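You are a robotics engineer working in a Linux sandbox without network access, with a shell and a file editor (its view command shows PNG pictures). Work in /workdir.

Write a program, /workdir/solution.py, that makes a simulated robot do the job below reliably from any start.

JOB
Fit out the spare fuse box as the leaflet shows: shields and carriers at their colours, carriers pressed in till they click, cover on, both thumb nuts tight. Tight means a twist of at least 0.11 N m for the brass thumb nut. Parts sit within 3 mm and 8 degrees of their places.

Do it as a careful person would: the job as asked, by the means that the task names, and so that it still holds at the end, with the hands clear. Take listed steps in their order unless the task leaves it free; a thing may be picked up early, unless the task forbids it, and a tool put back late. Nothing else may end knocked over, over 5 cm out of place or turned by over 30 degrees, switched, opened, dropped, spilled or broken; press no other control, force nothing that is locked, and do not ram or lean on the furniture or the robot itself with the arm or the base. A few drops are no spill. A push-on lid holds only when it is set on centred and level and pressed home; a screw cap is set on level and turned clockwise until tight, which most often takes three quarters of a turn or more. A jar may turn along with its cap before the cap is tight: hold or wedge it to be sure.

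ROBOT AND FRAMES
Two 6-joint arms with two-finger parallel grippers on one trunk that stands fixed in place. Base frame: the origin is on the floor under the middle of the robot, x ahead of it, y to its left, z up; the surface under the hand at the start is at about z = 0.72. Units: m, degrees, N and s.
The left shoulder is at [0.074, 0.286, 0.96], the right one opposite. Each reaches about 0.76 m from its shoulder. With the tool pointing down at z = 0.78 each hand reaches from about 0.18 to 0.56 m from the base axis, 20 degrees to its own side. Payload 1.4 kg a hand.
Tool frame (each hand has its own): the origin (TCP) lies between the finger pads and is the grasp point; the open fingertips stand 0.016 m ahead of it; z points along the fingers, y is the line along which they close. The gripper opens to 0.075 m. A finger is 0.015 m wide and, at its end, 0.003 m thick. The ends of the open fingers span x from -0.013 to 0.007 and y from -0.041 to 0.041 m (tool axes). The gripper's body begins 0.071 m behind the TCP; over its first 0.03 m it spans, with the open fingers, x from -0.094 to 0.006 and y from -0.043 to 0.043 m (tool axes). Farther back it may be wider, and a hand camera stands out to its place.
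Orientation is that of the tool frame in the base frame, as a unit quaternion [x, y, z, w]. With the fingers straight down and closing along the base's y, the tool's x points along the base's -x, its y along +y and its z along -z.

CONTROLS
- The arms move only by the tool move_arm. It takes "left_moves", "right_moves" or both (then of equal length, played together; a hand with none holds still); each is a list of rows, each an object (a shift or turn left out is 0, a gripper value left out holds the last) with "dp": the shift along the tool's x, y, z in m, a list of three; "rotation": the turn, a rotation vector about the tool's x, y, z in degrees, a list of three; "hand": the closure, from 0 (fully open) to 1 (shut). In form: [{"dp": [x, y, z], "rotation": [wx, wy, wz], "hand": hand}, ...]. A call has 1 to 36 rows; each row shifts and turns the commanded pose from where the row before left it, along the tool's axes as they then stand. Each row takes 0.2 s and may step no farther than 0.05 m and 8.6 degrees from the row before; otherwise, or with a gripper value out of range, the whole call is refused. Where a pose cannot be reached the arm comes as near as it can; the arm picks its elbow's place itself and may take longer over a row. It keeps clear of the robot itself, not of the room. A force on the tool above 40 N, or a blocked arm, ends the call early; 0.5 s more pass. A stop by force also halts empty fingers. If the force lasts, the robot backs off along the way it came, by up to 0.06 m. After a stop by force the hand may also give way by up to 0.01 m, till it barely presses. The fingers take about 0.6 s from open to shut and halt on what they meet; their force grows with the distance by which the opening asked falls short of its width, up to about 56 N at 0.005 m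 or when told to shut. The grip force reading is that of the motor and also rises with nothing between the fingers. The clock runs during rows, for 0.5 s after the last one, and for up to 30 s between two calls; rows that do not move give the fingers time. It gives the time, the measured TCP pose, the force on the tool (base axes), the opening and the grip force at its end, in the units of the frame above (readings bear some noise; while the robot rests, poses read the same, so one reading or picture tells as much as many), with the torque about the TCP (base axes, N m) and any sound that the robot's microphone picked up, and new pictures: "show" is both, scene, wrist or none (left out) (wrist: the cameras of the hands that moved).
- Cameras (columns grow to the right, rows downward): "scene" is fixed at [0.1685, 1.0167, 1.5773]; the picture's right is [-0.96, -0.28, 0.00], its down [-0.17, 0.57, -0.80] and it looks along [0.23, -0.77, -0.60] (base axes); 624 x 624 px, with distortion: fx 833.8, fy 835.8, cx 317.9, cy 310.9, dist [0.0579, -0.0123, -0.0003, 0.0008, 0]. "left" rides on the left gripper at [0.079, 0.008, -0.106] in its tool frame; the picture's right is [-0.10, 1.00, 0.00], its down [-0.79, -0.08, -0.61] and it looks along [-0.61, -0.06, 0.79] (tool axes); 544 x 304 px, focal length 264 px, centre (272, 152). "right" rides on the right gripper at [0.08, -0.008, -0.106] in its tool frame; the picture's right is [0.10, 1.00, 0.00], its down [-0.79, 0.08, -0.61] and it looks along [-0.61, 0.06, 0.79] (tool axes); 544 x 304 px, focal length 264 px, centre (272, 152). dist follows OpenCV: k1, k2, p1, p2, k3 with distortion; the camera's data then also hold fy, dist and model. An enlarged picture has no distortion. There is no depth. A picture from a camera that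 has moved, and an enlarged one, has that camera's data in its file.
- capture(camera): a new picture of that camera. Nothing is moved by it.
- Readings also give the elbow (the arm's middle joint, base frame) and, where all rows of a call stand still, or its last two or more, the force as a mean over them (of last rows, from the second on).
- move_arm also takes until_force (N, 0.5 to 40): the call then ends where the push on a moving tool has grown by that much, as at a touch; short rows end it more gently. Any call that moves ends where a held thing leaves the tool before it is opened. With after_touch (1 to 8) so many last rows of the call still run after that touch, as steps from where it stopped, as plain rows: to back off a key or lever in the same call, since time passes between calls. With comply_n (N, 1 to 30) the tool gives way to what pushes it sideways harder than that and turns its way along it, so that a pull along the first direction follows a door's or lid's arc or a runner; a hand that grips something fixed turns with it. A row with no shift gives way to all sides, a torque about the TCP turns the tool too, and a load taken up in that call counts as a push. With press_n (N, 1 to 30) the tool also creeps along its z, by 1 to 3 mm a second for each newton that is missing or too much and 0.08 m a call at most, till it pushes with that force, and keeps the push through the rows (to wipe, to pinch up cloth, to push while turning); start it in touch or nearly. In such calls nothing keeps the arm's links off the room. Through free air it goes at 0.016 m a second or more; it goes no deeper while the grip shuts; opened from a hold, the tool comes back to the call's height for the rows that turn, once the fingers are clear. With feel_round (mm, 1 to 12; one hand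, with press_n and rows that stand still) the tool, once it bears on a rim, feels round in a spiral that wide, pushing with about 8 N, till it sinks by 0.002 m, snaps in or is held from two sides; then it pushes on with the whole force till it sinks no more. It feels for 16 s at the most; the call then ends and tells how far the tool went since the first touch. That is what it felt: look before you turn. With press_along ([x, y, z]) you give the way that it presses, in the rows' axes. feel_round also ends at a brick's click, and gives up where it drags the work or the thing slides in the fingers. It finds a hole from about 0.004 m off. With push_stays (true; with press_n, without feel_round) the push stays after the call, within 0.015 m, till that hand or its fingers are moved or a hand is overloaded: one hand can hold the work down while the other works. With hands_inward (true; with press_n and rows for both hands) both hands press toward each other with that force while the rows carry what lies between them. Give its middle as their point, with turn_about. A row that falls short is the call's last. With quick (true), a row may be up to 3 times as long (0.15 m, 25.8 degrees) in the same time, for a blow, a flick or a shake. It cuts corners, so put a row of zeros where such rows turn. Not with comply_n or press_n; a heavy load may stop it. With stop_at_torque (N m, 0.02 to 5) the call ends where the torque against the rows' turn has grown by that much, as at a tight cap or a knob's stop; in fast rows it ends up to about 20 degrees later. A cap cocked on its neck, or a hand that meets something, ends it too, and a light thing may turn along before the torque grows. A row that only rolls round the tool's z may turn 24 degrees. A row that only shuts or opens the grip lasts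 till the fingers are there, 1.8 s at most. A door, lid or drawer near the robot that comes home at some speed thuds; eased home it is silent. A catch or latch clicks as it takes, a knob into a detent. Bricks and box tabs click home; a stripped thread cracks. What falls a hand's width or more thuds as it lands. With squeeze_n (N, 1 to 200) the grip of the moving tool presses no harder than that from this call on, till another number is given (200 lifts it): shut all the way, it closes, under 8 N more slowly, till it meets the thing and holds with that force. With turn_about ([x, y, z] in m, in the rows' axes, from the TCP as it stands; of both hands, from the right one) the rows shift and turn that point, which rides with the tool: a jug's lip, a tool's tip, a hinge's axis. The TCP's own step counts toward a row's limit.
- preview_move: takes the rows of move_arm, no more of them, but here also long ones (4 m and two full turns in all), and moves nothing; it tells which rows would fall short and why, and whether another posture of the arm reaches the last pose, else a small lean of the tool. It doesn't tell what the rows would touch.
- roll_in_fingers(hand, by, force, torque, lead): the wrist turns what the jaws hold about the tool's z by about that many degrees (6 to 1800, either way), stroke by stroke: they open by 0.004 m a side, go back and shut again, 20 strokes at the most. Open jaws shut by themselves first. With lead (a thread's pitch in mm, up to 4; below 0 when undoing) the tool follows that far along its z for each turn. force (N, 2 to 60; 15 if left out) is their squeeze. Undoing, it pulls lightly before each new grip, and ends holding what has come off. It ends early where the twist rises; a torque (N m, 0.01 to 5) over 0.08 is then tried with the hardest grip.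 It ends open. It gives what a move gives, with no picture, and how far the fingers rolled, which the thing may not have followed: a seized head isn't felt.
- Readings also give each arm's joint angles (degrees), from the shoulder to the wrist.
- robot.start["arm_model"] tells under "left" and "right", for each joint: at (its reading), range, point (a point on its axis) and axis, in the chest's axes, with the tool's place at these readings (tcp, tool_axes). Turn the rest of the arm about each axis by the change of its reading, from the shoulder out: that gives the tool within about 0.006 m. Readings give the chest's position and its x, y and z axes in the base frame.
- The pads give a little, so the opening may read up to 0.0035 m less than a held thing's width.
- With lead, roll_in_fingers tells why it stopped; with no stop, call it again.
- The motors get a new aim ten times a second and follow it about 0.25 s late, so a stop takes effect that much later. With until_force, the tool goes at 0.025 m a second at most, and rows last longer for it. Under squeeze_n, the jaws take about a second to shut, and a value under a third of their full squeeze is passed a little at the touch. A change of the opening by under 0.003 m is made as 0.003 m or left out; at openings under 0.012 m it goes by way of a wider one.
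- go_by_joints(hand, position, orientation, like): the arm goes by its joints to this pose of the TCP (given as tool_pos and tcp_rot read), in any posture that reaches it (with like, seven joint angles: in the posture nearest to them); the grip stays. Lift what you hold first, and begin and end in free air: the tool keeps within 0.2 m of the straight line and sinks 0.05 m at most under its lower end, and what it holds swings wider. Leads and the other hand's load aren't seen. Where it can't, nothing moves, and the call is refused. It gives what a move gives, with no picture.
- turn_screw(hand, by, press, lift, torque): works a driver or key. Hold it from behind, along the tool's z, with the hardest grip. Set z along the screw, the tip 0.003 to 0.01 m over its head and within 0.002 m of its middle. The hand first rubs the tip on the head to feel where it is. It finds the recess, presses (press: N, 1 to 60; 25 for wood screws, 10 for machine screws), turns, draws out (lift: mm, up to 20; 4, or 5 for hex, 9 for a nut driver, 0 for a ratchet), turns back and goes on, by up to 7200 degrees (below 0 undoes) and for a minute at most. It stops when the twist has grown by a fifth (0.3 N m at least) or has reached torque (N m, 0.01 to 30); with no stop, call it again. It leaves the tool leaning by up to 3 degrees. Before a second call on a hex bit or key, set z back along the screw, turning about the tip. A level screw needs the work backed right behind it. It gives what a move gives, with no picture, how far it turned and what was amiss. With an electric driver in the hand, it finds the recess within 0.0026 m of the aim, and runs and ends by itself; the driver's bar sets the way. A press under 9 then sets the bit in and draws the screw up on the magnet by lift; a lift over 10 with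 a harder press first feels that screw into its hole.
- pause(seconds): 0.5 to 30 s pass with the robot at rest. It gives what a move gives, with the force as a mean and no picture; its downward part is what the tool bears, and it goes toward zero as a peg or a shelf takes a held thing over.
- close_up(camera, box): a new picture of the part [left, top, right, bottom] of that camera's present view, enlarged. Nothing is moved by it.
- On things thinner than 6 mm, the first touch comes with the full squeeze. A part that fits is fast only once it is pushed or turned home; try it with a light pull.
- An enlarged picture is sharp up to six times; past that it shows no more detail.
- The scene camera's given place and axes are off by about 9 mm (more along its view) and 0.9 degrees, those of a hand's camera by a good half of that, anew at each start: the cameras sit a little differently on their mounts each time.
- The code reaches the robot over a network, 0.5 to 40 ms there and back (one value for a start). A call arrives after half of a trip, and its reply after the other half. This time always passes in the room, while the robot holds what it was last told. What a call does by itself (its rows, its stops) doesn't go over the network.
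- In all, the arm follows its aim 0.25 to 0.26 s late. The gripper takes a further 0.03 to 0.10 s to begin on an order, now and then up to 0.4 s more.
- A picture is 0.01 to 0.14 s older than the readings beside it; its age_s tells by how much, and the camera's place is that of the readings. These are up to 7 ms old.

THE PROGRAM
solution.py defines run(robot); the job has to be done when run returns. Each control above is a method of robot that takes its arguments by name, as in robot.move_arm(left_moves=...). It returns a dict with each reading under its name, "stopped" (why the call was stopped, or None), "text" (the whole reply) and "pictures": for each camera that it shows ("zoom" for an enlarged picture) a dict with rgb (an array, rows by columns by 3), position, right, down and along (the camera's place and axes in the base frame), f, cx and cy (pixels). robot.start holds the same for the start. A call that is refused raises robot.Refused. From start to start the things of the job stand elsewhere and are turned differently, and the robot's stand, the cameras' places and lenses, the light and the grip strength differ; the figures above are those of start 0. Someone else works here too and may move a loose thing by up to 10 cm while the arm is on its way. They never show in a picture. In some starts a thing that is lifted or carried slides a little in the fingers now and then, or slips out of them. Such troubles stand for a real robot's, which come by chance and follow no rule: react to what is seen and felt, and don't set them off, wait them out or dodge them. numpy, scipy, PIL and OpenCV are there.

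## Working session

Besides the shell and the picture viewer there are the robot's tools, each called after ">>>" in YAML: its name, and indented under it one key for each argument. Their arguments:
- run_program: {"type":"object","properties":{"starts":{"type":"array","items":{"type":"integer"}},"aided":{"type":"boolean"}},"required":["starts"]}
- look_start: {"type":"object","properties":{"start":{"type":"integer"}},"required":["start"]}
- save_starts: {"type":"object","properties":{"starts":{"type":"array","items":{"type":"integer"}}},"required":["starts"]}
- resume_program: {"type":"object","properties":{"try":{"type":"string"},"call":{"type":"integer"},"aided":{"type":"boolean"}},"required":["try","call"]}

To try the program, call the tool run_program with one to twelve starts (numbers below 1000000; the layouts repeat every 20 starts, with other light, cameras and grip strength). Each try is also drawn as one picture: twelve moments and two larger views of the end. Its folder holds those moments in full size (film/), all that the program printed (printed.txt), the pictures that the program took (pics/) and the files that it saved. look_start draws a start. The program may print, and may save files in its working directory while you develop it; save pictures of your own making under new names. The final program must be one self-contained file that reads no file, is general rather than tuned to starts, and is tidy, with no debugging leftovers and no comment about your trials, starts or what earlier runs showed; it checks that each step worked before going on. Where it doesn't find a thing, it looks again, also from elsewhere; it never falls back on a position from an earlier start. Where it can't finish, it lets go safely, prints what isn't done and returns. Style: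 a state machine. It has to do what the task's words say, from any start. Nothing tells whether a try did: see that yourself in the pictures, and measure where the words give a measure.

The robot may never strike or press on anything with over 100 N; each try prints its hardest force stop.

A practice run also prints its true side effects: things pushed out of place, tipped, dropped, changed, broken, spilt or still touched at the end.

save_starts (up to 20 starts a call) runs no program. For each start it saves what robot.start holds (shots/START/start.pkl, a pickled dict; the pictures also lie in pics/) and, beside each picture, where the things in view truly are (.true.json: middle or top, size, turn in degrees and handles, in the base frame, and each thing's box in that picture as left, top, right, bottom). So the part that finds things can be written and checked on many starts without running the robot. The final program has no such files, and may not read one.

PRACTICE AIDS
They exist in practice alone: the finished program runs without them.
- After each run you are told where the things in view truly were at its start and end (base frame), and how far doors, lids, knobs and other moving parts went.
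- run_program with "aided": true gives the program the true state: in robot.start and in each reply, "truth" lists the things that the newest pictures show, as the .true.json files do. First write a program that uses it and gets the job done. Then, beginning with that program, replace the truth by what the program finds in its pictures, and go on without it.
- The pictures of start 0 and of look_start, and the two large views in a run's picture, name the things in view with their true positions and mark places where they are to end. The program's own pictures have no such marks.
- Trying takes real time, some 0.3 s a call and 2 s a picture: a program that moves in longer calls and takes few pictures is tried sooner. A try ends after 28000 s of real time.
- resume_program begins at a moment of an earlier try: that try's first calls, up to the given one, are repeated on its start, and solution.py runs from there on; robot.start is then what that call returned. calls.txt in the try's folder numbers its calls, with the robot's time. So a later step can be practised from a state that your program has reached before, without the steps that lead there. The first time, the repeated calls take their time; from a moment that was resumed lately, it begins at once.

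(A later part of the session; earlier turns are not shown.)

```bash
cd /workdir && cat src/e_arm.py src/g_plan.py
```

```text
# ---------------------------------------------------------------- the arms

JOINTS = [0, 1, 3, 4, 5, 6]             # among the seven readings
ELBOW = 2
STIFFNESS = np.radians([80, 80, 80, 10, 10, 10])        # N m a degree
DOWN = np.diag([-1.0, 1, -1])
CLEAR = 0.81            # the hands and their loads travel at this height, over the studs


class Setback(Exception):
    """A step did not go as meant; the job takes stock and tries again."""


def hand_pose(p, yaw=0.0, lean=0.0):
    """Fingers down, the camera on the robot's side at yaw 0; the hand leans to the camera's side."""
    return pose(p, rot(Z, yaw) @ rot(Y, -lean) @ DOWN)


def heading_of(T):
    return yaw_of(T @ pose(R=DOWN))


class Chain:
    """An arm's joints, as the robot's own model gives them."""

    def __init__(self, start, side):
        model = start['arm_model'][side]
        chest = pose(start['chest position'], square(np.array(start['chest axes']).T))
        self.zero = np.array(model['at'])[JOINTS]
        self.low, self.high = np.array(model['range'])[JOINTS].T
        self.points = apply(chest, np.array(model['point'])[JOINTS])
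        self.axes = unit(np.array(model['axis'])[JOINTS] @ chest[:3, :3].T)
        self.tool = chest @ pose(model['tcp'], square(np.array(model['tool_axes']).T))

    def forward(self, q):
        """The tool's pose, and its shift and turn for a degree of each joint."""
        T, axes, points = np.eye(4), [], []
        for axis, point, angle in zip(self.axes, self.points, q - self.zero):
            axes.append(T[:3, :3] @ axis)
            points.append(apply(T, point))
            R = rot(axis, angle)
            T = T @ pose(point - R @ point, R)
        T = T @ self.tool
        return T, np.radians(np.c_[np.cross(axes, T[:3, 3] - np.array(points)), axes].T)

    def inverse(self, goal, q):
        stretched = 0
        for _ in range(30):
            T, J = self.forward(q)
            miss = np.r_[goal[:3, 3] - T[:3, 3], rotvec(goal[:3, :3] @ T[:3, :3].T)]
            if np.abs(miss).max() < 2e-6:
                return q
            step = np.linalg.solve(J.T @ J + 1e-10 * np.eye(6), J.T @ miss)
            q = q + step * min(1, 25 / np.abs(step).max())
            stretched += q[ELBOW] < 18
            if stretched == 4:
                break
            q[ELBOW] = max(q[ELBOW], 18)
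        return None

    def room(self, q):
        """Degrees to the nearest limit; a nearly straight elbow counts as one."""
        return min((q - self.low).min(), (self.high - q).min(), (q[ELBOW] - 24) / 2)


class Lag:
    """How many degrees the joints come to rest short of their aims, learnt by a Kalman filter.

    It learns each joint's friction and sag, and by what twist the robot's aim differs from ours.
    """

    FRICTION = np.array([0.33, 0.34, 0.56, 0.7, 0.58, 0.58])
    LOAD = np.array([0, 140, 80, 0, 0, 0])
    NOISE = np.array([0.12, 0.2, 0.28, 0.25, 0.15, 0.16])
    DRIFT = np.array([0.04, 0.08, 0.12, 0.12, 0.04, 0.04])

    def __init__(self, chain):
        self.chain, self.x = chain, np.zeros(18)
        self.cov = np.diag(np.r_[[0.08] * 6, [0.15] * 6, [0] * 6] ** 2)

    def forget_aim(self):
        self.x[12:], self.cov[12:], self.cov[:, 12:] = 0, 0, 0
        self.cov[12:, 12:] = np.diag(spread(0.7, 0.1) ** 2)

    def model(self, q, way):
        T, J = self.chain.forward(q)
        H = np.c_[np.diag(way), np.eye(6), np.linalg.solve(J, lever(T[:3, 3] - (0.4, 0, 0.85)))]
        return way * (self.FRICTION - self.LOAD * J[2]) + H @ self.x, H

    def learn(self, path, aim, q):
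        """Take in where the joints came to rest at the end of a path through free air."""
        way = np.sign(path[-1] - path[-2])
        steady = np.cumprod(way * np.diff(path, axis=0)[::-1] >= 0, axis=0)
        run = (way * steady * np.diff(path, axis=0)[::-1]).sum(0)
        lag, H = self.model(q, way)
        miss = aim - q - lag
        self.cov[6:12, 6:12] += np.diag(self.DRIFT ** 2) * (min(np.ptp(path, axis=0).max() / 30, 1) + 0.02)
        k = run > 0.3
        doubt = H[k] @ self.cov @ H[k].T + np.diag(self.NOISE[k] ** 2)
        if k.any() and miss[k] @ np.linalg.solve(doubt, miss[k]) < 60:
            gain = self.cov @ H[k].T @ np.linalg.inv(doubt)
            self.x, self.cov = self.x + gain @ miss[k], self.cov - gain @ H[k] @ self.cov


class Arm:
    """One arm with its hand and camera. Poses are true ones, as far as the camera has taught.

    The joints are springs with friction, so each is aimed past its goal by its lag, and is
    aimed at where it stands when it is to stay.
    """

    def __init__(self, robot, side):
        self.robot, self.side, self.sign = robot, side, 1 if side == 'left' else -1
        self.chain = Chain(robot.start, side)
        self.stand, self.offsets, self.lag = np.zeros(3), np.zeros(6), Lag(self.chain)
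        self.sightings, self.wide = [], View(robot.start['pictures'][side])
        self.held, self.in_hand = None, None        # a part, and its pose in the tool's frame
        self.clicked = False
        self.read(robot.start)
        self.lose_step()
        picture = robot.start['pictures'][side]
        axes = np.array([picture[k] for k in ('right', 'down', 'along')]).T
        self.mount = inv(self.tool) @ pose(picture['position'], square(axes))
        self.finger_mount, self.mount_cov = self.mount, np.diag(spread(4, 0.4) ** 2)

    # -- where it is

    def read(self, reply):
        self.reply = reply
        q = np.array(reply[self.side + '_joint angles'])[JOINTS]
        T, J = self.chain.forward(q)
        J, miss = J[:3], np.array(reply[self.side + '_tool_pos']) - T[:3, 3]
        self.q = q + J.T @ np.linalg.solve(J @ J.T + 1e-6 * np.eye(3), miss)
        self.gap = reply[self.side + '_finger_gap']
        self.clicked |= any(line.startswith('heard') and 'snap' in line for line in reply['text'].splitlines())
        self.twist = reply[self.side + '_moment'][2]

    def forward(self, q):
        T, J = self.chain.forward(q + self.offsets)
        return pose(self.stand) @ T, J

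    def inverse(self, T, near=None):
        """The readings at which the tool is at T, or None."""
        if near is None:
            out = T[:3, 3] - self.chain.points[0]
            heading = np.degrees(np.arctan2(out[1], out[0]))
            roll = wrap(heading - heading_of(T))
            near = np.array([-self.sign * heading, 45, 70, 55, 90, -self.sign * roll])
        q = self.chain.inverse(pose(-self.stand) @ T, near + self.offsets)
        return None if q is None else q - self.offsets

    def room(self, *poses):
        """The least joint room at these tool poses; below 0 if one is out of reach."""
        qs = (self.inverse(T) for T in poses)
        return min(-9 if q is None else self.chain.room(q) for q in qs)

    @property
    def tool(self):
        return self.forward(self.q)[0]

    @property
    def camera(self):
        return self.tool @ self.mount

    # -- moving

    def send(self, aims, rest=0, **options):
        """Aim the joints at each of these angles in turn, then wait `rest` rows.

        The robot rounds each row, so what is rounded off is made up for in the next one.
        """
        rows = []
        for aim in aims:
            whole = untwist(inv(self.aimed) @ self.chain.forward(aim)[0])
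            n = int(max(norm(whole[:3]) / 0.04, np.degrees(norm(whole[3:])) / (20 if options.get('quick') else 8))) + 1
            for q in np.linspace(self.aim, aim, n + 1)[1:]:
                step = untwist(inv(self.aimed) @ self.chain.forward(q)[0])
                dp, rotation = step[:3].round(4), np.degrees(step[3:]).round(2)
                rows.append({'dp': dp.tolist(), 'rotation': rotation.tolist()})
                self.aimed = self.aimed @ twist(np.r_[dp, np.radians(rotation)])
            self.aim = np.array(aim)
        rows += [{}] * rest
        for k in range(0, len(rows), 36):
            self.play(rows[k:k + 36], **options)

    def lose_step(self):
        """The robot has changed its aim; till it is known again, take it to be where the tool is."""
        self.aim, self.aimed, self.in_step = self.q.copy(), self.chain.forward(self.q)[0], False

    def play(self, rows, **options):
        self.read(self.robot.move_arm(**{self.side + '_moves': rows}, **options))
        if self.reply['stopped']:
            self.lose_step()
            raise Setback(self.reply['stopped'])

    def led(self, path):
        """The aims that draw the joints along a path against their friction."""
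        stays = np.abs(path - self.q).max(0) < 0.1
        way, aims = np.zeros(6), []
        for q, step in zip(path[1:], np.diff(path, axis=0)):
            way = np.where(stays | (np.abs(step) < 0.01), way, np.sign(step))
            if not aims:
                aims.append(self.q + self.lag.model(self.q, 0.8 * way)[0])
            aims.append(np.where(stays, self.q, q) + self.lag.model(q, way)[0])
        return aims

    def path_to(self, goal, pace, start):
        """Joint angles along a straight line to a tool pose, `pace` m apart."""
        here = self.forward(start)[0]
        close = norm(untwist(inv(here) @ goal)[3:]) < 0.5
        end = self.inverse(goal, start if close else None)
        if end is None or self.chain.room(end) < 1.5:
            raise Setback(f'the {self.side} hand does not reach there')
        n = int(max(norm(goal[:3, 3] - here[:3, 3]), np.abs(end - start).max() * 0.005) / pace) + 1
        path = []
        for s in np.arange(1, n + 1) / n:
            q = start + s * (end - start)
            T = pose(here[:3, 3] + s * (goal - here)[:3, 3], self.forward(q)[0][:3, :3])
            on_line = self.inverse(T, q)
            path.append(q if on_line is None or self.chain.room(on_line) < 1.5 else on_line)
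        return path

    def move(self, *goals, pace=0.025, rest=3, free=True):
        """Go straight to each tool pose in turn; `free` if nothing is touched on the way."""
        path = [self.q]
        for goal in goals:
            path += self.path_to(goal, pace, path[-1])
        path = np.array(path)
        self.send(self.led(path), rest)
        if free and rest:
            self.lag.learn(path, self.aim, self.q)

    def rise(self, by, **options):
        """Go straight up, or as nearly so as the joints allow."""
        goal = shift(z=by) @ self.tool
        if self.room(goal) > 1.5:
            return self.move(goal, **options)
        J = self.forward(self.q)[1] * np.array([1, 1, 1, 0.05, 0.05, 0.05])[:, None]
        step = np.linalg.solve(J.T @ J + 1e-7 * np.eye(6), J[2] * by)
        end = np.clip(self.q + step, self.chain.low + 2, self.chain.high - 2)
        self.send(self.led(np.linspace(self.q, end, 5)), rest=3)

    def travel(self, goal):
        """Go up, over and down to a tool pose."""
        ends = [T.copy() for T in (self.tool, goal)]
        points = hand_points(round(self.gap / MM))
        if self.held:
            points = np.r_[points, apply(self.in_hand, self.held.kind.shape.P)]
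        for T in ends:
            T[2, 3] += max(0, CLEAR - apply(T, points)[:, 2].min())
        if np.abs(untwist(inv(self.tool) @ goal) / spread(40, 15)).max() < 1:
            ends = []
        elif self.room(ends[0]) < 1.5:
            self.rise((ends.pop(0) - self.tool)[2, 3])
        self.move(*ends, goal, pace=0.03, rest=4)

    def park(self):
        self.travel(hand_pose((0.3, self.sign * 0.44, 0.95)))

    def hover(self, place):
        """Bring the held part to a pose in free air."""
        self.move(place @ inv(self.in_hand), pace=0.012)

    def lead(self, *places, pace=0.002, rest=2):
        """Lead the held part through these poses; the soft joints give way where it touches."""
        self.move(*(T @ inv(self.in_hand) for T in places), pace=pace, rest=rest, free=False)

    def bend(self, newtons, point, q):
        """How far past `q` the joints are aimed so that a point of the tool presses straight down."""
        T, J = self.forward(q)
        rate = J[2] + np.cross(J[3:].T, T[:3, :3] @ point)[:, 2]
        return self.lag.model(q, np.zeros(6))[0] - newtons * np.degrees(rate) / STIFFNESS

    def push(self, newtons, point, since):
        self.send(np.linspace(self.aim, self.q + self.bend(newtons, point, since), 5)[1:], rest=3)

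    def swing(self, axis, grip, heading):
        """Carry the hand round the z axis of a frame to a heading; `grip` is its pose in that frame."""
        start, path = heading_of(self.tool), [self.q]
        for angle in np.linspace(start, heading, int(abs(heading - start) / 13) + 2)[1:]:
            path.append(self.inverse(axis @ turn(Z, angle - heading_of(axis @ grip)) @ grip, path[-1]))
            if path[-1] is None or self.chain.room(path[-1]) < 1.5:
                raise Setback(f'the {self.side} hand does not get round')
        self.send(self.led(np.array(path)), rest=1, quick=True)

    def get_in_step(self):
        """In free air, make the robot's own aim known again, after a call that has changed it."""
        self.lose_step()
        self.read(self.robot.go_by_joints(
            hand=self.side, position=self.aimed[:3, 3].tolist(), like=np.insert(self.q, 2, 0).tolist(),
            orientation=Rotation.from_matrix(self.aimed[:3, :3]).as_quat().tolist()))
        self.in_step = not self.reply['stopped']
        self.lag.forget_aim()

    def grip(self, gap, squeeze=None):
        """Open the fingers to a gap; at 0 they shut on what is there."""
        options = {} if squeeze is None else {'squeeze_n': squeeze}
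        self.play([{'hand': float(np.clip(1 - gap / OPEN, 0, 1))}, {}, {}], **options)

    # -- seeing

    def look(self, around=None, zoom=2):
        """A picture, or an enlarged one around a point in the camera's frame."""
        if around is None:
            return View(self.robot.capture(camera=self.side)['pictures'][self.side])
        size = np.array([self.wide.width, self.wide.height])
        part = size // 16 * round(16 / zoom)
        corner = np.clip(self.wide.project(np.asarray(around)) - part / 2, 0, size - part).astype(int)
        box = np.r_[corner, corner + part].tolist()
        return View(self.robot.close_up(camera=self.side, box=box)['pictures']['zoom'])

    def hiders(self):
        """The hand's own parts in the camera's frame."""
        return [s.moved(inv(self.mount), 0.5 * MM) for s in hand_solids(self.gap)]

    def find_fingers(self):
        """Learn how the camera sits on the hand from the outline of the open fingers."""
        guess, shape = inv(self.mount), fingers_shape(self.gap)
        view = self.look(apply(guess, (0.006, 0, -0.015)), 2)
        ray = unit(apply(guess, FINGERTIP))
        fits = [Fit([view], shape, guess, spread(4, 0.4), search=12, start=pose(ray * k * MM) @ guess)
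                for k in range(-14, 15, 2)]
        best = max(fits, key=lambda fit: fit.score)
        if best.score < 0.55:
            return False
        self.mount = self.finger_mount = inv(best.T)
        self.mount_cov = best.cov + np.diag(spread(0.3, 0.25) ** 2)
        return True

    def calibrate(self, base, fit):
        """Learn the joints' errors from one more sight of the base, which stands at `base`."""
        seen = base @ inv(fit.T)
        carry = np.kron(np.eye(2), base[:3, :3]) @ lever(inv(fit.T)[:3, 3])
        cov = 4 * carry @ fit.cov @ carry.T + np.diag(spread(0.7, 0.15) ** 2)
        self.sightings.append((self.q, seen, np.linalg.inv(cov)))
        prior = np.zeros((14, 14))
        prior[:8, :8] = np.diag(np.array([0.02, 0.02, 3, 1, 1, 3, 2, 3]) ** -2.0)
        prior[8:, 8:] = np.linalg.inv(self.mount_cov)
        x = np.r_[self.stand[:2], self.offsets, untwist(self.mount @ inv(self.finger_mount))]
        for _ in range(3):
            H, g = prior.copy(), -prior @ x
            for q, seen, weight in self.sightings:
                tool, joints = self.forward(q)
                camera = tool @ self.mount
                carry = lever((camera - tool)[:3, 3])
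                J = np.c_[np.eye(6)[:, :2], carry @ joints, carry @ np.kron(np.eye(2), tool[:3, :3])]
                miss = np.r_[(seen - camera)[:3, 3], rotvec(seen[:3, :3] @ camera[:3, :3].T)]
                trust = 1 / (1 + miss @ weight @ miss / 30) if len(self.sightings) > 5 else 1
                H, g = H + trust * J.T @ weight @ J, g + trust * J.T @ weight @ miss
            x = x + np.linalg.solve(H, g)
            self.stand, self.offsets = np.r_[x[:2], 0], x[2:8]
            self.mount = twist(x[8:]) @ self.finger_mount


# ---------------------------------------------------------------- choosing a grip

SPARE = 0.012           # the fingers come down this much wider than a part
LET_GO = 0.005          # and open by this much to leave it


def clearance(T, gap, solids):
    """The least distance from the hand at T to these bodies and to the trays' floor."""
    P = apply(T, hand_points(round(gap / MM)))
    near = (solid for solid in solids if solid.depth(T[:3, 3]) > -0.2)
    return min([P[:, 2].min() - TRAY + 0.002] + [-solid.depth(P).max() for solid in near])


class Grip:
    """A way to hold a part: the tool's pose in the part's frame, and the width between the pads."""

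    def __init__(self, part, yaw, lean, aside=0.0):
        self.yaw, self.lean, self.aside = yaw, lean, aside
        level = flat(0, 0, 0, np.degrees(np.arctan2(part.T[1, 0], part.T[0, 0])) + yaw)
        stance = np.eye(4) if part.kind is NUT else pose(R=(inv(level) @ part.T)[:3, :3].round())
        box = apply(stance, part.kind.handle)
        if part.lying:
            box = apply(stance, corners(part.kind.lo, part.kind.hi))
        lo, hi = box.min(0), box.max(0)
        hand = hand_pose((0, 0, 0), 0, lean)
        tips = apply(hand, (FINGERTIP, HEEL))
        bottom = lo[2] + (0.004 + abs(aside) / 2) * part.lying
        middle = (lo + hi) / 2 - 0.6 * tips[0] - 0.4 * tips[1]
        hand[:3, 3] = middle[0] + aside, middle[1], bottom - tips[:, 2].min()
        self.T = inv(stance) @ hand
        if part.kind is NUT:
            self.T = turn(Z, yaw) @ self.T
        self.width, self.depth = hi[1] - lo[1], hi[2] - bottom

    @property
    def cost(self):
        """Grips across the short way of a part, with a little lean, hold best."""
        return abs(self.lean - 10) / 25 + abs(self.width - 0.02) * 30 + abs(self.aside) * 200


def grips_for(part):
    yaws = range(0, 360, {COVER: 180, NUT: 30}.get(part.kind, 90))
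    leans, asides = (-30, -20, -10, 0, 10, 20, 28, 35), (0,)
    if part.lying:
        leans, asides = (-38, *leans, 42), (0, 0.006, -0.006)
    grips = [Grip(part, *choice) for choice in itertools.product(yaws, leans, asides)]
    return [grip for grip in grips if grip.width + SPARE < OPEN]


def strain(arm, T, gap, solids):
    """How hard it is to work at a tool pose and above it; infinite where it can't be done."""
    room = arm.room(T) if T[2, 2] < -0.72 else 0
    if room > 3.5:
        room = min(room, arm.room(shift(z=0.085) @ T) + 1)
    free = clearance(T, gap, solids) / MM if room > 3.5 else -9
    if free < -2:
        return np.inf
    return max(0, 14 - room) / 5 + max(0, 4 - free) / 2 + max(0, 1 - free) * 4 + abs(heading_of(T)) / 200


class Plan:
    """An arm, its grip on a part, and where and how it leaves the part."""

    def __init__(self, cost=np.inf, arm=None, part=None, grip=None, goal=None, side=0, spin=0):
        self.cost, self.arm, self.part, self.grip = cost, arm, part, grip
        self.goal, self.side, self.spin = goal, side, turn(Z, spin)


class Planner:
    """Finds the easiest way to take one part to a goal.

    `misses` are the hands and grips that have failed on it; with a `grip` given, it is held that way.
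    """

    def __init__(self, arms, part, solids, misses=(), grip=None):
        self.arms, self.part, self.solids, self.misses = arms, part, solids, misses
        self.grips = [grip] if grip else sorted(grips_for(part), key=lambda grip: grip.cost)
        self.known = {(arms[0], grip): 0.0}

    def pick_cost(self, arm, grip):
        part = self.part
        if (arm, grip) not in self.known:
            blades = [blade.moved(part.T) for blade in BLADES if part.kind is CARRIER and part.lying]
            self.known[arm, grip] = (grip.cost + self.misses.count((arm.side, grip.yaw)) ** 2
                                     + strain(arm, part.T @ grip.T, grip.width + SPARE, self.solids + blades))
        return self.known[arm, grip]

    def plan(self, goal, world, limit=np.inf):
        """The best plan to a goal; it has no arm if none costs less than the limit."""
        best, entries = Plan(limit), goal.entries(world)
        spins = range(0, 360, 30 if self.part.kind is NUT else 180)
        for grip, arm, side, spin in itertools.product(self.grips, self.arms, entries, spins):
            if grip.cost >= best.cost:
                continue
            cost = self.pick_cost(arm, grip) + goal.bother(grip, side)
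            if cost < best.cost:
                cost += max(strain(arm, T @ turn(Z, spin) @ grip.T, grip.width + LET_GO, self.solids)
                            for T in entries[side])
            if cost < best.cost:
                best = Plan(cost, arm, self.part, grip, goal, side, spin)
        return best
```

```bash
cd /workdir && cat src/h_world.py src/f_find.py
```

```text
# ---------------------------------------------------------------- what is where

def viewing_pose(arm, point, distance, yaw=0.0, lean=0.0):
    """A tool pose whose camera shows a point above the fingertips; it leans more if it must."""
    for more in range(0, 45, 5):
        R = hand_pose((0, 0, 0), yaw, lean + more)[:3, :3]
        sight = arm.mount[:3, :3] @ unit(np.array([0, -0.25, 1]))
        T = pose(point - R @ (arm.mount[:3, 3] + distance * sight), R)
        T[2, 3] = max(T[2, 3], CLEAR + 0.04)
        if arm.room(T) > 6:
            return T
    return None


class World:
    """The base, the racks and the parts, as the hand cameras last showed them."""

    def __init__(self):
        self.base, self.racks, self.parts = None, [], []
        self.lost_at = None

    def solids(self, *without):
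        """Everything known to be in the hands' way."""
        return ([s.moved(self.base) for s in (*BASE_SOLIDS, LEAFLET)]
                + [RACK.solid.moved(rack.T) for rack in self.racks]
                + [p.solid() for p in self.parts if p not in without])

    def hiders(self, arm, *without):
        """What may hide an edge from this arm's camera, in the camera's frame."""
        back = inv(arm.camera)
        if arm.held is not None:
            arm.held.T = arm.tool @ arm.in_hand
        return arm.hiders() + [p.solid(0.0003).moved(back) for p in self.parts
                               if p not in without and norm(p.middle - arm.tool[:3, 3]) < 0.2]

    def over_base(self, point):
        return BASE_SOLIDS[0].depth(apply(inv(self.base), point) * (1, 1, 0) - 0.01 * Z)[0] > 0

    def rack_at(self, point):
        return next((rack for rack in self.racks if rack.solid(0.02).depth(point)[0] > 0), None)

    def lose(self, part):
        self.parts.remove(part)
        self.lost_at = part.middle

    def parts_for(self, place):
        return [p for p in self.parts if (p.kind, p.colour) == (place.kind, place.colour)]

    def look_around(self, arm, wanted=None):
        """Enter the loose parts that the camera shows; a wanted one may also lie on top of something."""
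        view, eye, known = arm.look(), arm.camera[:3, 3], wanted and self.parts_for(wanted)
        for new in find_parts(view, arm.camera, arm.hiders()):
            same = [p for p in self.parts if norm(p.middle - new.middle) < 0.018]
            if self.over_base(new.middle) or any(p.place or p is arm.held for p in same):
                continue
            if same and str(same[0]) == str(new) and same[0].lying == new.lying:
                same[0].T, same[0].score = new.T, max(new.score, same[0].score)
            elif not same or new.score > same[0].score - 0.05:
                self.parts = [p for p in self.parts if p not in same] + [new]
        if wanted and len(self.parts_for(wanted)) <= len(known):
            found = [p for floor in FLOORS for p in find_parts(view, arm.camera, arm.hiders(), floor, wanted.kind)
                     if p.colour == wanted.colour
                     and all(norm(np.cross(unit(p.middle - eye), k.middle - eye)) > 0.012 for k in known)]
            self.parts += sorted(found, key=lambda p: p.score)[-1:]
        self.find_racks(arm, view)

    def find_racks(self, arm, view):
        """Enter the racks in which the carriers in this picture stand."""
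        for part in self.parts:
            if part.kind is CARRIER and not (part.lying or self.over_base(part.middle) or self.rack_at(part.T[:3, 3])):
                guesses = (inv(arm.camera) @ part.T @ shift(y=y) for y in (-0.07, 0, 0.07))
                fit = max((Fit([view], RACK.shape, T, spread(3, 1.5), self.hiders(arm), reach=4) for T in guesses),
                          key=lambda fit: fit.score * (fit.count > 80))
                P('   rack?', part, fit.score, fit.count)
                if fit.score > 0.6 and fit.count > 80:
                    self.racks.append(Part(RACK, 'black', arm.camera @ fit.T))

    def see_rack(self, arm, rack, views):
        """Measure a rack anew; by what pose it was off."""
        fit = Fit(views, RACK.shape, inv(arm.camera) @ rack.T, spread(4, 1), self.hiders(arm), 3, 6)
        P('   rack', f'{fit.score:.2f}', fit.count, untwist(inv(rack.T) @ arm.camera @ fit.T) / spread(1, 1))
        if fit.score < 0.45:
            raise Setback('the rack is not clearly seen')
        before, rack.T = rack.T, arm.camera @ fit.T
        return rack.T @ inv(before)

    def survey(self, arm, point, distance=0.28, yaw=0.0, wanted=None):
        T = viewing_pose(arm, np.array([*point[:2], TRAY]), distance, yaw)
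        if T is not None:
            arm.travel(T)
            self.look_around(arm, wanted)

    def see_again(self, arm, part, search):
        """Measure a resting part anew from where the hand is; False if it isn't there."""
        guess, hiders = inv(arm.camera) @ part.T, self.hiders(arm, part)
        view = arm.look() if part.kind is COVER else arm.look(apply(inv(arm.camera), part.middle))
        doubt = resting_doubt(part.kind, part.T)
        if self.over_base(part.middle) and part.kind is not NUT:
            doubt, hiders = spread(4, 5), hiders + [FRAME.moved(inv(arm.camera) @ self.base)]
        if search < 5:
            doubt[:3] = 1.5 * MM
        fit = Fit([view], part.kind.shape, guess, doubt, hiders, 3.5 if search > 4 else 2.5, search)
        P('   see', part, f'{fit.score:.2f}', untwist(inv(guess) @ fit.T) / spread(1, 1))
        if convincing(fit):
            part.T = arm.camera @ fit.T
        return convincing(fit)

    def see_held(self, arm):
        """Measure how the held part sits in the fingers, where it may have slid; gives the picture."""
        part, back = arm.held, inv(arm.mount)
        view = arm.look(None if part.kind is COVER else apply(back, (0, 0, 0.022)))
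        across = np.abs(arm.in_hand[1, :3]) > 0.7
        doubt = np.r_[np.where(across, 0.7 * MM, 3 * MM), np.radians(np.where(across, 5, 1))]
        slides = [shift(x * MM, 0, z * MM) for z in (0, 3, -3, 6, 9) for x in (0, 4, -4)]
        pivots = [pose(FINGERTIP) @ turn(Y, angle) @ pose(-FINGERTIP) for angle in (15, -15, 30, -30)]
        fits = []
        for change in slides + pivots:
            fits.append(Fit([view], part.kind.shape, back @ change @ arm.in_hand, doubt, arm.hiders()))
            if fits[0].score > 0.77:
                break
        fit = max(fits, key=lambda fit: fit.score + 0.03 * (fit is fits[0]))
        P('   held', f'{fit.score:.2f}', untwist(inv(back @ arm.in_hand) @ fit.T) / spread(1, 1), fits.index(fit))
        if fit.score < 0.6 or fit.count < 25:
            raise Setback(f'the {part} is not seen in the fingers')
        arm.in_hand = arm.mount @ fit.T
        return view

    def base_guesses(self, arm, view, shape, hiders):
        guess = inv(arm.camera) @ self.base
        yield Fit([view], shape, guess, spread(6, 0.3), hiders, reach=6, tags=('label', 'plate', 'shield')).T
        yield guess
        yield Fit([view], shape, guess, spread(8, 0.5), hiders, reach=5, search=15).T
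        found = find_base(view, arm.camera, arm.hiders(), spread(15, 2))
        if found is not None:
            yield found.T

    def see_base(self, arm, views):
        """Measure the base anew, from pictures taken where the hand is; the first is the whole view."""
        fitted = [p for p in self.parts if p.place and p.place.done and p.kind in (SHIELD, COVER)]
        shape = base_shape(tuple(p.place.way for p in fitted if p.kind is SHIELD), COVER in [p.kind for p in fitted])
        hiders, fits = self.hiders(arm, *fitted), []
        for guess in self.base_guesses(arm, views[0], shape, hiders):
            fits.append(Fit(views, shape, guess, spread(6, 1), hiders, reach=3))
            if fits[-1].score > 0.76:
                break
        fit = max(fits, key=lambda f: f.score)
        P('   base', f'{fit.score:.2f}', len(fits), fit.count, untwist(inv(self.base) @ arm.camera @ fit.T) / spread(1, 1))
        if fit.score < 0.57:
            raise Setback('the base is not clearly seen')
        moved = arm.camera @ fit.T @ inv(self.base)
        for part in self.parts:
            if part is not arm.held and self.over_base(part.middle):
                part.T = moved @ part.T
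        self.base = arm.camera @ fit.T

    def sits(self, arm, part, seat, view):
        """Whether a part shows in its seat: held to the seat's level it fits as well as left free."""
        guess = inv(arm.camera) @ self.base @ seat
        hiders = self.hiders(arm, part) + [FRAME.moved(guess)] * (part.kind is SHIELD)
        level = Fit([view], part.kind.shape, guess, np.r_[spread(2, 0)[:2], 1e-4, 0.003, 0.003, 0.03], hiders, 2.5)
        free = Fit([view], part.kind.shape, guess, spread(4, 5), hiders, 3.5, 4)
        P('  sits', part, f'{level.score:.2f} {free.score:.2f}', *(untwist(inv(guess) @ f.T) / spread(1, 1) for f in (level, free)))
        slack = 0.08 if tilt_of(inv(guess) @ free.T) < 4 else 0.02
        play = 0.0018 if part.kind is SHIELD else 0.0027
        return level.score > max(0.6, free.score - slack) and norm((level.T - guess)[:3, 3]) < play

    def measure(self, arm, seat):
        """The held part's pose in the frame of a seat on the base, from new pictures."""
        near = self.see_held(arm)
        self.see_base(arm, [arm.look(), near])
        return inv(self.base @ seat) @ arm.tool @ arm.in_hand


def learn_hand(arm):
    for x, y, yaw in ((0.4, 0.36, 0), (0.42, 0.22, 20), (0.4, 0.42, -30), (0.36, 0.3, 50)):
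        arm.move(hand_pose((x, arm.sign * y, 0.9), arm.sign * yaw, 10), pace=0.035)
        if arm.find_fingers():
            return
    raise Setback(f'the {arm.side} camera does not show its fingers well')


def learn_arm(arm, world):
    """Look at the base from several postures, to learn how far the readings are off."""
    views = ((0, 0.27, 0, 5), (0.05, 0.2, 0, 25), (-0.03, 0.22, -55, 5), (0.08, 0.22, -15, -5),
             (0.08, 0.22, 40, 15), (0, 0.2, -30, 30), (0.03, 0.3, 15, 15), (-0.05, 0.3, -10, 20))
    for along, distance, yaw, lean in views:
        middle = shift(0.45, 0.05, PLATE) if world.base is None else world.base
        T = viewing_pose(arm, apply(middle, (-0.02, arm.sign * along, 0)), distance, arm.sign * yaw, lean)
        if T is None:
            continue
        arm.move(T, pace=0.035, rest=5)
        fit = find_base(arm.look(), arm.camera, arm.hiders(), spread(15, 4))
        if fit is not None:
            if world.base is None:
                world.base = levelled(arm.camera @ fit.T, PLATE)
            arm.calibrate(world.base, fit)
        if len(arm.sightings) >= 6:
            break
    if len(arm.sightings) < 3:
        raise Setback('the base is not to be seen')


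# ---------------------------------------------------------------- finding things

def tints(rgb):
    """How strongly colours are blue, yellow, red and green."""
    r, g, b = np.moveaxis(rgb, -1, 0)
    top = rgb.max(-1) + 15
    return {'blue': (b - r) / top - 0.5 * np.maximum(g - b, 0) / top,
            'yellow': (np.minimum(r, g) - b - np.abs(r - g)) / top,
            'red': (r - np.maximum(g, b) - 2 * np.maximum(g - b, 0)) / top,
            'green': (g - np.maximum(r, b)) / top * 1.5}


def blobs(field, levels, smallest=12):
    """Outlines of the patches in which a field passes each of the levels."""
    for level in levels:
        mask = cv2.morphologyEx((field > level).astype(np.uint8), cv2.MORPH_OPEN, np.ones((3, 3)))
        for outline in cv2.findContours(mask, cv2.RETR_EXTERNAL, cv2.CHAIN_APPROX_SIMPLE)[0]:
            if cv2.contourArea(outline) >= smallest:
                yield cv2.convexHull(outline)[:, 0].astype(np.float32)


def centroid(outline):
    m = cv2.moments(outline)
    return np.array([m['m10'], m['m01']]) / m['m00']


def on_level(view, camera, uv, z):
    """Where the rays through pixels meet the level z."""
    rays = view.rays(uv) @ camera[:3, :3].T
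    return camera[:3, 3] + rays * (z - camera[2, 3]) / np.minimum(rays[..., 2:], -0.02)


def label_places():
    return np.array([(-45.85, way_y(way), 0) for way in range(6)]) * MM


def labels_agree(view, T, hiders):
    """Whether the coloured labels that show have their ways' colours, with the base at T."""
    votes = []
    for place, colour in zip(label_places(), WAYS):
        C = apply(T, place + np.array([(x, y, 0) for x in (-4.6, 4.6) for y in (-8, 0, 8)]) * MM)
        uv = view.project(C)
        free = view.inside(uv) & (C[:, 2] > 0.02)
        for solid in hiders:
            free &= ~solid.hides(np.zeros(3), C)
        if free.sum() >= 3 and colour != 'white':
            tint = tints(np.median(view.colours(uv[free]), axis=0))
            votes.append(max(tint, key=tint.get) == colour and tint[colour] > 0.06)
    return sum(votes) >= 2 and sum(votes) > 0.6 * len(votes)


def find_base(view, camera, hiders, doubt):
    """The base's fit, from its row of coloured labels; `doubt` is that of the camera's pose."""
    spots = []
    for colour, field in tints(view.blurred(0.8)).items():
        for outline in blobs(field, (0.15, 0.3)):
            area = cv2.contourArea(on_level(view, camera, outline, PLATE)[:, :2].astype(np.float32))
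            if 90 < area / MM ** 2 < 450:
                spots.append((WAYS.index(colour), on_level(view, camera, centroid(outline), PLATE)))
    places, guesses = label_places(), []
    for (i, a), (j, b) in itertools.combinations(sorted(spots, key=lambda s: s[0]), 2):
        if i < j and 0.8 < norm(b - a) / norm(places[j] - places[i]) < 1.25:
            R = rot(Z, np.degrees(np.arctan2(a[0] - b[0], b[1] - a[1])))
            T = pose((a + b) / 2 - R @ (places[i] + places[j]) / 2, R)
            backing = {k for k, p in spots if norm(apply(T, places[k]) - p) < 0.007}
            guesses.append((len(backing) + (j - i) / 10, T))
    fits = []
    for _, T in sorted(guesses, key=lambda g: -g[0])[:6]:
        guess = inv(camera) @ T
        rough = Fit([view], BASE, guess, doubt, hiders, reach=5, tags=('label',))
        fit = Fit([view], BASE, guess, doubt, hiders, reach=5, start=rough.T)
        if fit.share('label')[0] > 0.5 and fit.score > 0.3 and labels_agree(view, fit.T, hiders):
            fits.append(fit)
    return max(fits, key=lambda fit: fit.score, default=None)


class Part:
    """A loose part: its sort, colour and pose, and how well it was seen."""

    def __init__(self, kind, colour, T, score=0.0):
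        self.kind, self.colour, self.T, self.score = kind, colour, T, score
        self.place = None

    def __str__(self):
        return f'{self.colour} {self.kind.name}'

    @property
    def middle(self):
        return apply(self.T, (self.kind.lo + self.kind.hi) / 2)

    @property
    def lying(self):
        return tilt_of(self.T) > 45

    def solid(self, grow=0.0):
        return self.kind.solid.moved(self.T, grow)


ON_SIDE = turn(X, 90)
FLOORS = TRAY + np.arange(0, 0.06, 0.014)       # levels on which a fallen part may come to lie
RESTS = (   # a sort, its pose on a floor at z = 0, and the box in mm that shows as one patch
    (SHIELD, np.eye(4), (-24, -12, 0), (24, 12, 12)),
    (SHIELD, shift(z=0.012) @ ON_SIDE, (-24, -12, 0), (24, 12, 12)),
    (CARRIER, shift(z=0.019), (-22, -10, 14), (22, 10, 22)),
    (CARRIER, shift(z=0.019), (-22, -10, 0), (22, 10, 22)),
    (CARRIER, shift(z=0.010) @ ON_SIDE, (-22, -10, 14), (22, 10, 22)),
    (CARRIER, shift(z=0.010) @ ON_SIDE, (-22, -10, 0), (22, 10, 22)),
    (CARRIER, shift(z=0.022) @ turn(X, 180), (-22, -10, 0), (22, 10, 22)),
    (COVER, np.eye(4), (-32, -117, 40), (32, 117, 41)),
    (NUT, np.eye(4), (-8.5, -8.5, 0), (8.5, 8.5, 12)))


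def paleness(rgb):
    return rgb.min(-1) / (rgb.max(-1) + 1)


def colour_name(kind, rgb):
    """The name of a colour that this sort of part may have, or None."""
    r, g, b = rgb
    if kind is NUT:
        return 'brass' if paleness(rgb) < 0.65 and 0.66 * r < g < 0.98 * r and b < g and r > 50 else None
    tint = tints(rgb)
    best = max(tint, key=tint.get)
    if kind is not COVER and tint[best] > 0.2:
        return best
    if paleness(rgb) > 0.72 and rgb.max() > 140:
        return 'cream' if kind is COVER else 'white'
    return None


def colour_of(view, kind, T, hiders=()):
    """The colour of a part at T in the camera's frame; None unless its faces and marks look right."""
    faces = []
    for paint, normal, spots in kind.shape.faces:
        C = apply(T, spots)
        uv, facing = view.project(C), -unit(C.mean(0)) @ T[:3, :3] @ normal
        free = view.inside(uv)
        for solid in hiders:
            free &= ~solid.hides(np.zeros(3), C)
        if facing > 0.4 and free.mean() > 0.6:
            faces.append((facing * free.sum(), paint, view.colours(uv[free])))
    painted = lambda name: [rgb for _, paint, rgb in sorted(faces, key=lambda f: -f[0]) if paint == name]
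    if not painted('own'):
        return None
    own = np.median(painted('own')[0], axis=0)
    even = lambda rgb: np.mean(norm(rgb - np.median(rgb, axis=0)) < 0.3 * rgb.max() + 10) > 0.75
    marks = [np.sort(rgb.max(1))[:2].mean() < 0.75 * own.max() for rgb in painted('hole')]
    marks += [paleness(grey) > 0.6 and norm(grey - own) > 0.25 * own.max() and even(rgb)
              for rgb in painted('window') for grey in [np.median(rgb, axis=0)]]
    marks = marks or [np.median(paleness(rgb)) > 0.65 and np.median(rgb) > 130 and even(rgb)
                      for rgb in painted('pale')[:1]]
    if not (marks and all(marks) and even(painted('own')[0])):
        return None
    name = colour_name(kind, own)
    shaded = [colour_name(kind, np.median(rgb, axis=0)) for rgb in painted('own')[1:] + painted('hole')]
    return 'yellow' if name == 'white' and shaded.count('yellow') > len(shaded) / 2 else name


def convincing(fit):
    """Whether both a part's outline and its smaller marks were found."""
    body, count = fit.share('body')
    return count >= 25 and body > 0.55 and fit.score > 0.64 and fit.share('mark', 'blade')[0] > 0.45


def outline_of(view, kind, T):
    return cv2.convexHull(view.project(apply(T, corners(kind.lo, kind.hi))).astype(np.float32))


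def stands_out(view, kind, T):
    """Whether a pale part at T is paler than what lies around it."""
    outline = outline_of(view, kind, T).round().astype(np.int32)
    masks = [cv2.fillConvexPoly(np.zeros((view.height, view.width), np.uint8), outline, 1)]
    masks += [cv2.dilate(masks[0], np.ones((size, size))) for size in (7, 11)]
    light = view.blurred(0.7).min(-1)
    return np.percentile(light[masks[2] > masks[1]], 75) < 0.78 * np.percentile(light[masks[0] > 0], 80)


def patch_guesses(view, camera, outline, rest, floor):
    """Poses in which a resting part would show as this patch, each with its overlap."""
    kind, stance, lo, hi = rest
    box = apply(stance, corners(lo, hi) * MM)
    middle, area, back = box.mean(0), cv2.contourArea(outline), inv(camera)
    spot = on_level(view, camera, centroid(outline), floor + middle[2])
    if not (0.2 < spot[0] < 0.73 and abs(spot[1]) < 0.72):
        return []
    guesses = []
    for yaw in [0] if kind is NUT else range(0, 180, 3 if kind is COVER else 9):
        T = pose(spot, rot(Z, yaw)) @ pose(-middle)
        shown = cv2.convexHull(view.project(apply(back @ T, box)).astype(np.float32))[:, 0]
        size = cv2.contourArea(shown)
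        if not 0.3 < area / size < 2.2:
            return []
        common = cv2.intersectConvexConvex(shown, outline)[0]
        guesses.append((common / (size + area - common), yaw))
    overlap, yaw = max(guesses)
    ways = (0, 180) if kind is CARRIER and tilt_of(stance) > 45 else (0,)
    slides = (0, -0.02, 0.02, -0.04, 0.04) if kind is COVER else (0,)
    return [(overlap, pose(spot, rot(Z, yaw + way)) @ shift(y=slide) @ pose(-middle) @ stance)
            for way in ways for slide in slides]


def find_parts(view, camera, hiders, floor=TRAY - 0.001, fallen=None):
    """All loose parts that a picture shows resting on about that level, or fallen ones of one sort."""
    rgb = view.blurred(0.7)
    fields = [(field, (0.2, 0.35), (SHIELD, CARRIER)) for field in tints(rgb).values()]
    fields.append((rgb.min(-1), range(120, 245, 20), (SHIELD, CARRIER, COVER, NUT)))
    fields.append(((rgb[..., 1] - rgb[..., 2]) / (rgb.max(-1) + 15), (0.15, 0.3, 0.42), (NUT,)))
    guesses = []
    for field, levels, kinds in fields:
        for outline in blobs(field, levels, 60):
            for rest in RESTS:
                if rest[0] in kinds and fallen in (None, rest[0]):
                    guesses += [(overlap, rest[0], T) for overlap, T in
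                                patch_guesses(view, camera, outline, rest, floor) if overlap > 0.5]
    tried, found = [], []
    for _, kind, T in sorted(guesses, key=lambda g: -g[0]):
        if any(k is kind and norm((T - U)[:3, 3]) < 0.004 and abs(T[:3, 0] @ U[:3, 0]) > 0.97
               and T[:3, 2] @ U[:3, 2] > 0.9 for k, U in tried):
            continue
        tried.append((kind, T))
        doubt = spread(8, 6) if fallen else resting_doubt(kind, T)
        fit = Fit([view], kind.shape, inv(camera) @ T, doubt, hiders, reach=3.5, search=10 if kind is COVER else 5)
        if convincing(fit):
            colour = colour_of(view, kind, fit.T, hiders)
            if colour in ('white', 'cream') and not stands_out(view, kind, fit.T):
                colour = None
            if colour or kind is CARRIER:
                found.append((Part(kind, colour, camera @ fit.T, fit.score), outline_of(view, kind, fit.T)))
    kept = []
    for part, outline in sorted(found, key=lambda f: -f[0].score - 0.05 * bool(f[0].colour)):
        if all(cv2.intersectConvexConvex(outline, other)[0] < 0.5 * min(map(cv2.contourArea, (outline, other)))
               for _, other in kept):
            kept.append((part, outline))
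    return [part for part, _ in kept if part.colour]


def resting_doubt(kind, T):
    """How a resting part may differ from a guess: along the floor much, off it little."""
    up = np.abs(T[2, :3]) > 0.7
    return np.r_[np.where(up, 3 * MM, 10 * MM), np.radians(np.where(up & (kind is not NUT), 10, 1))]
```

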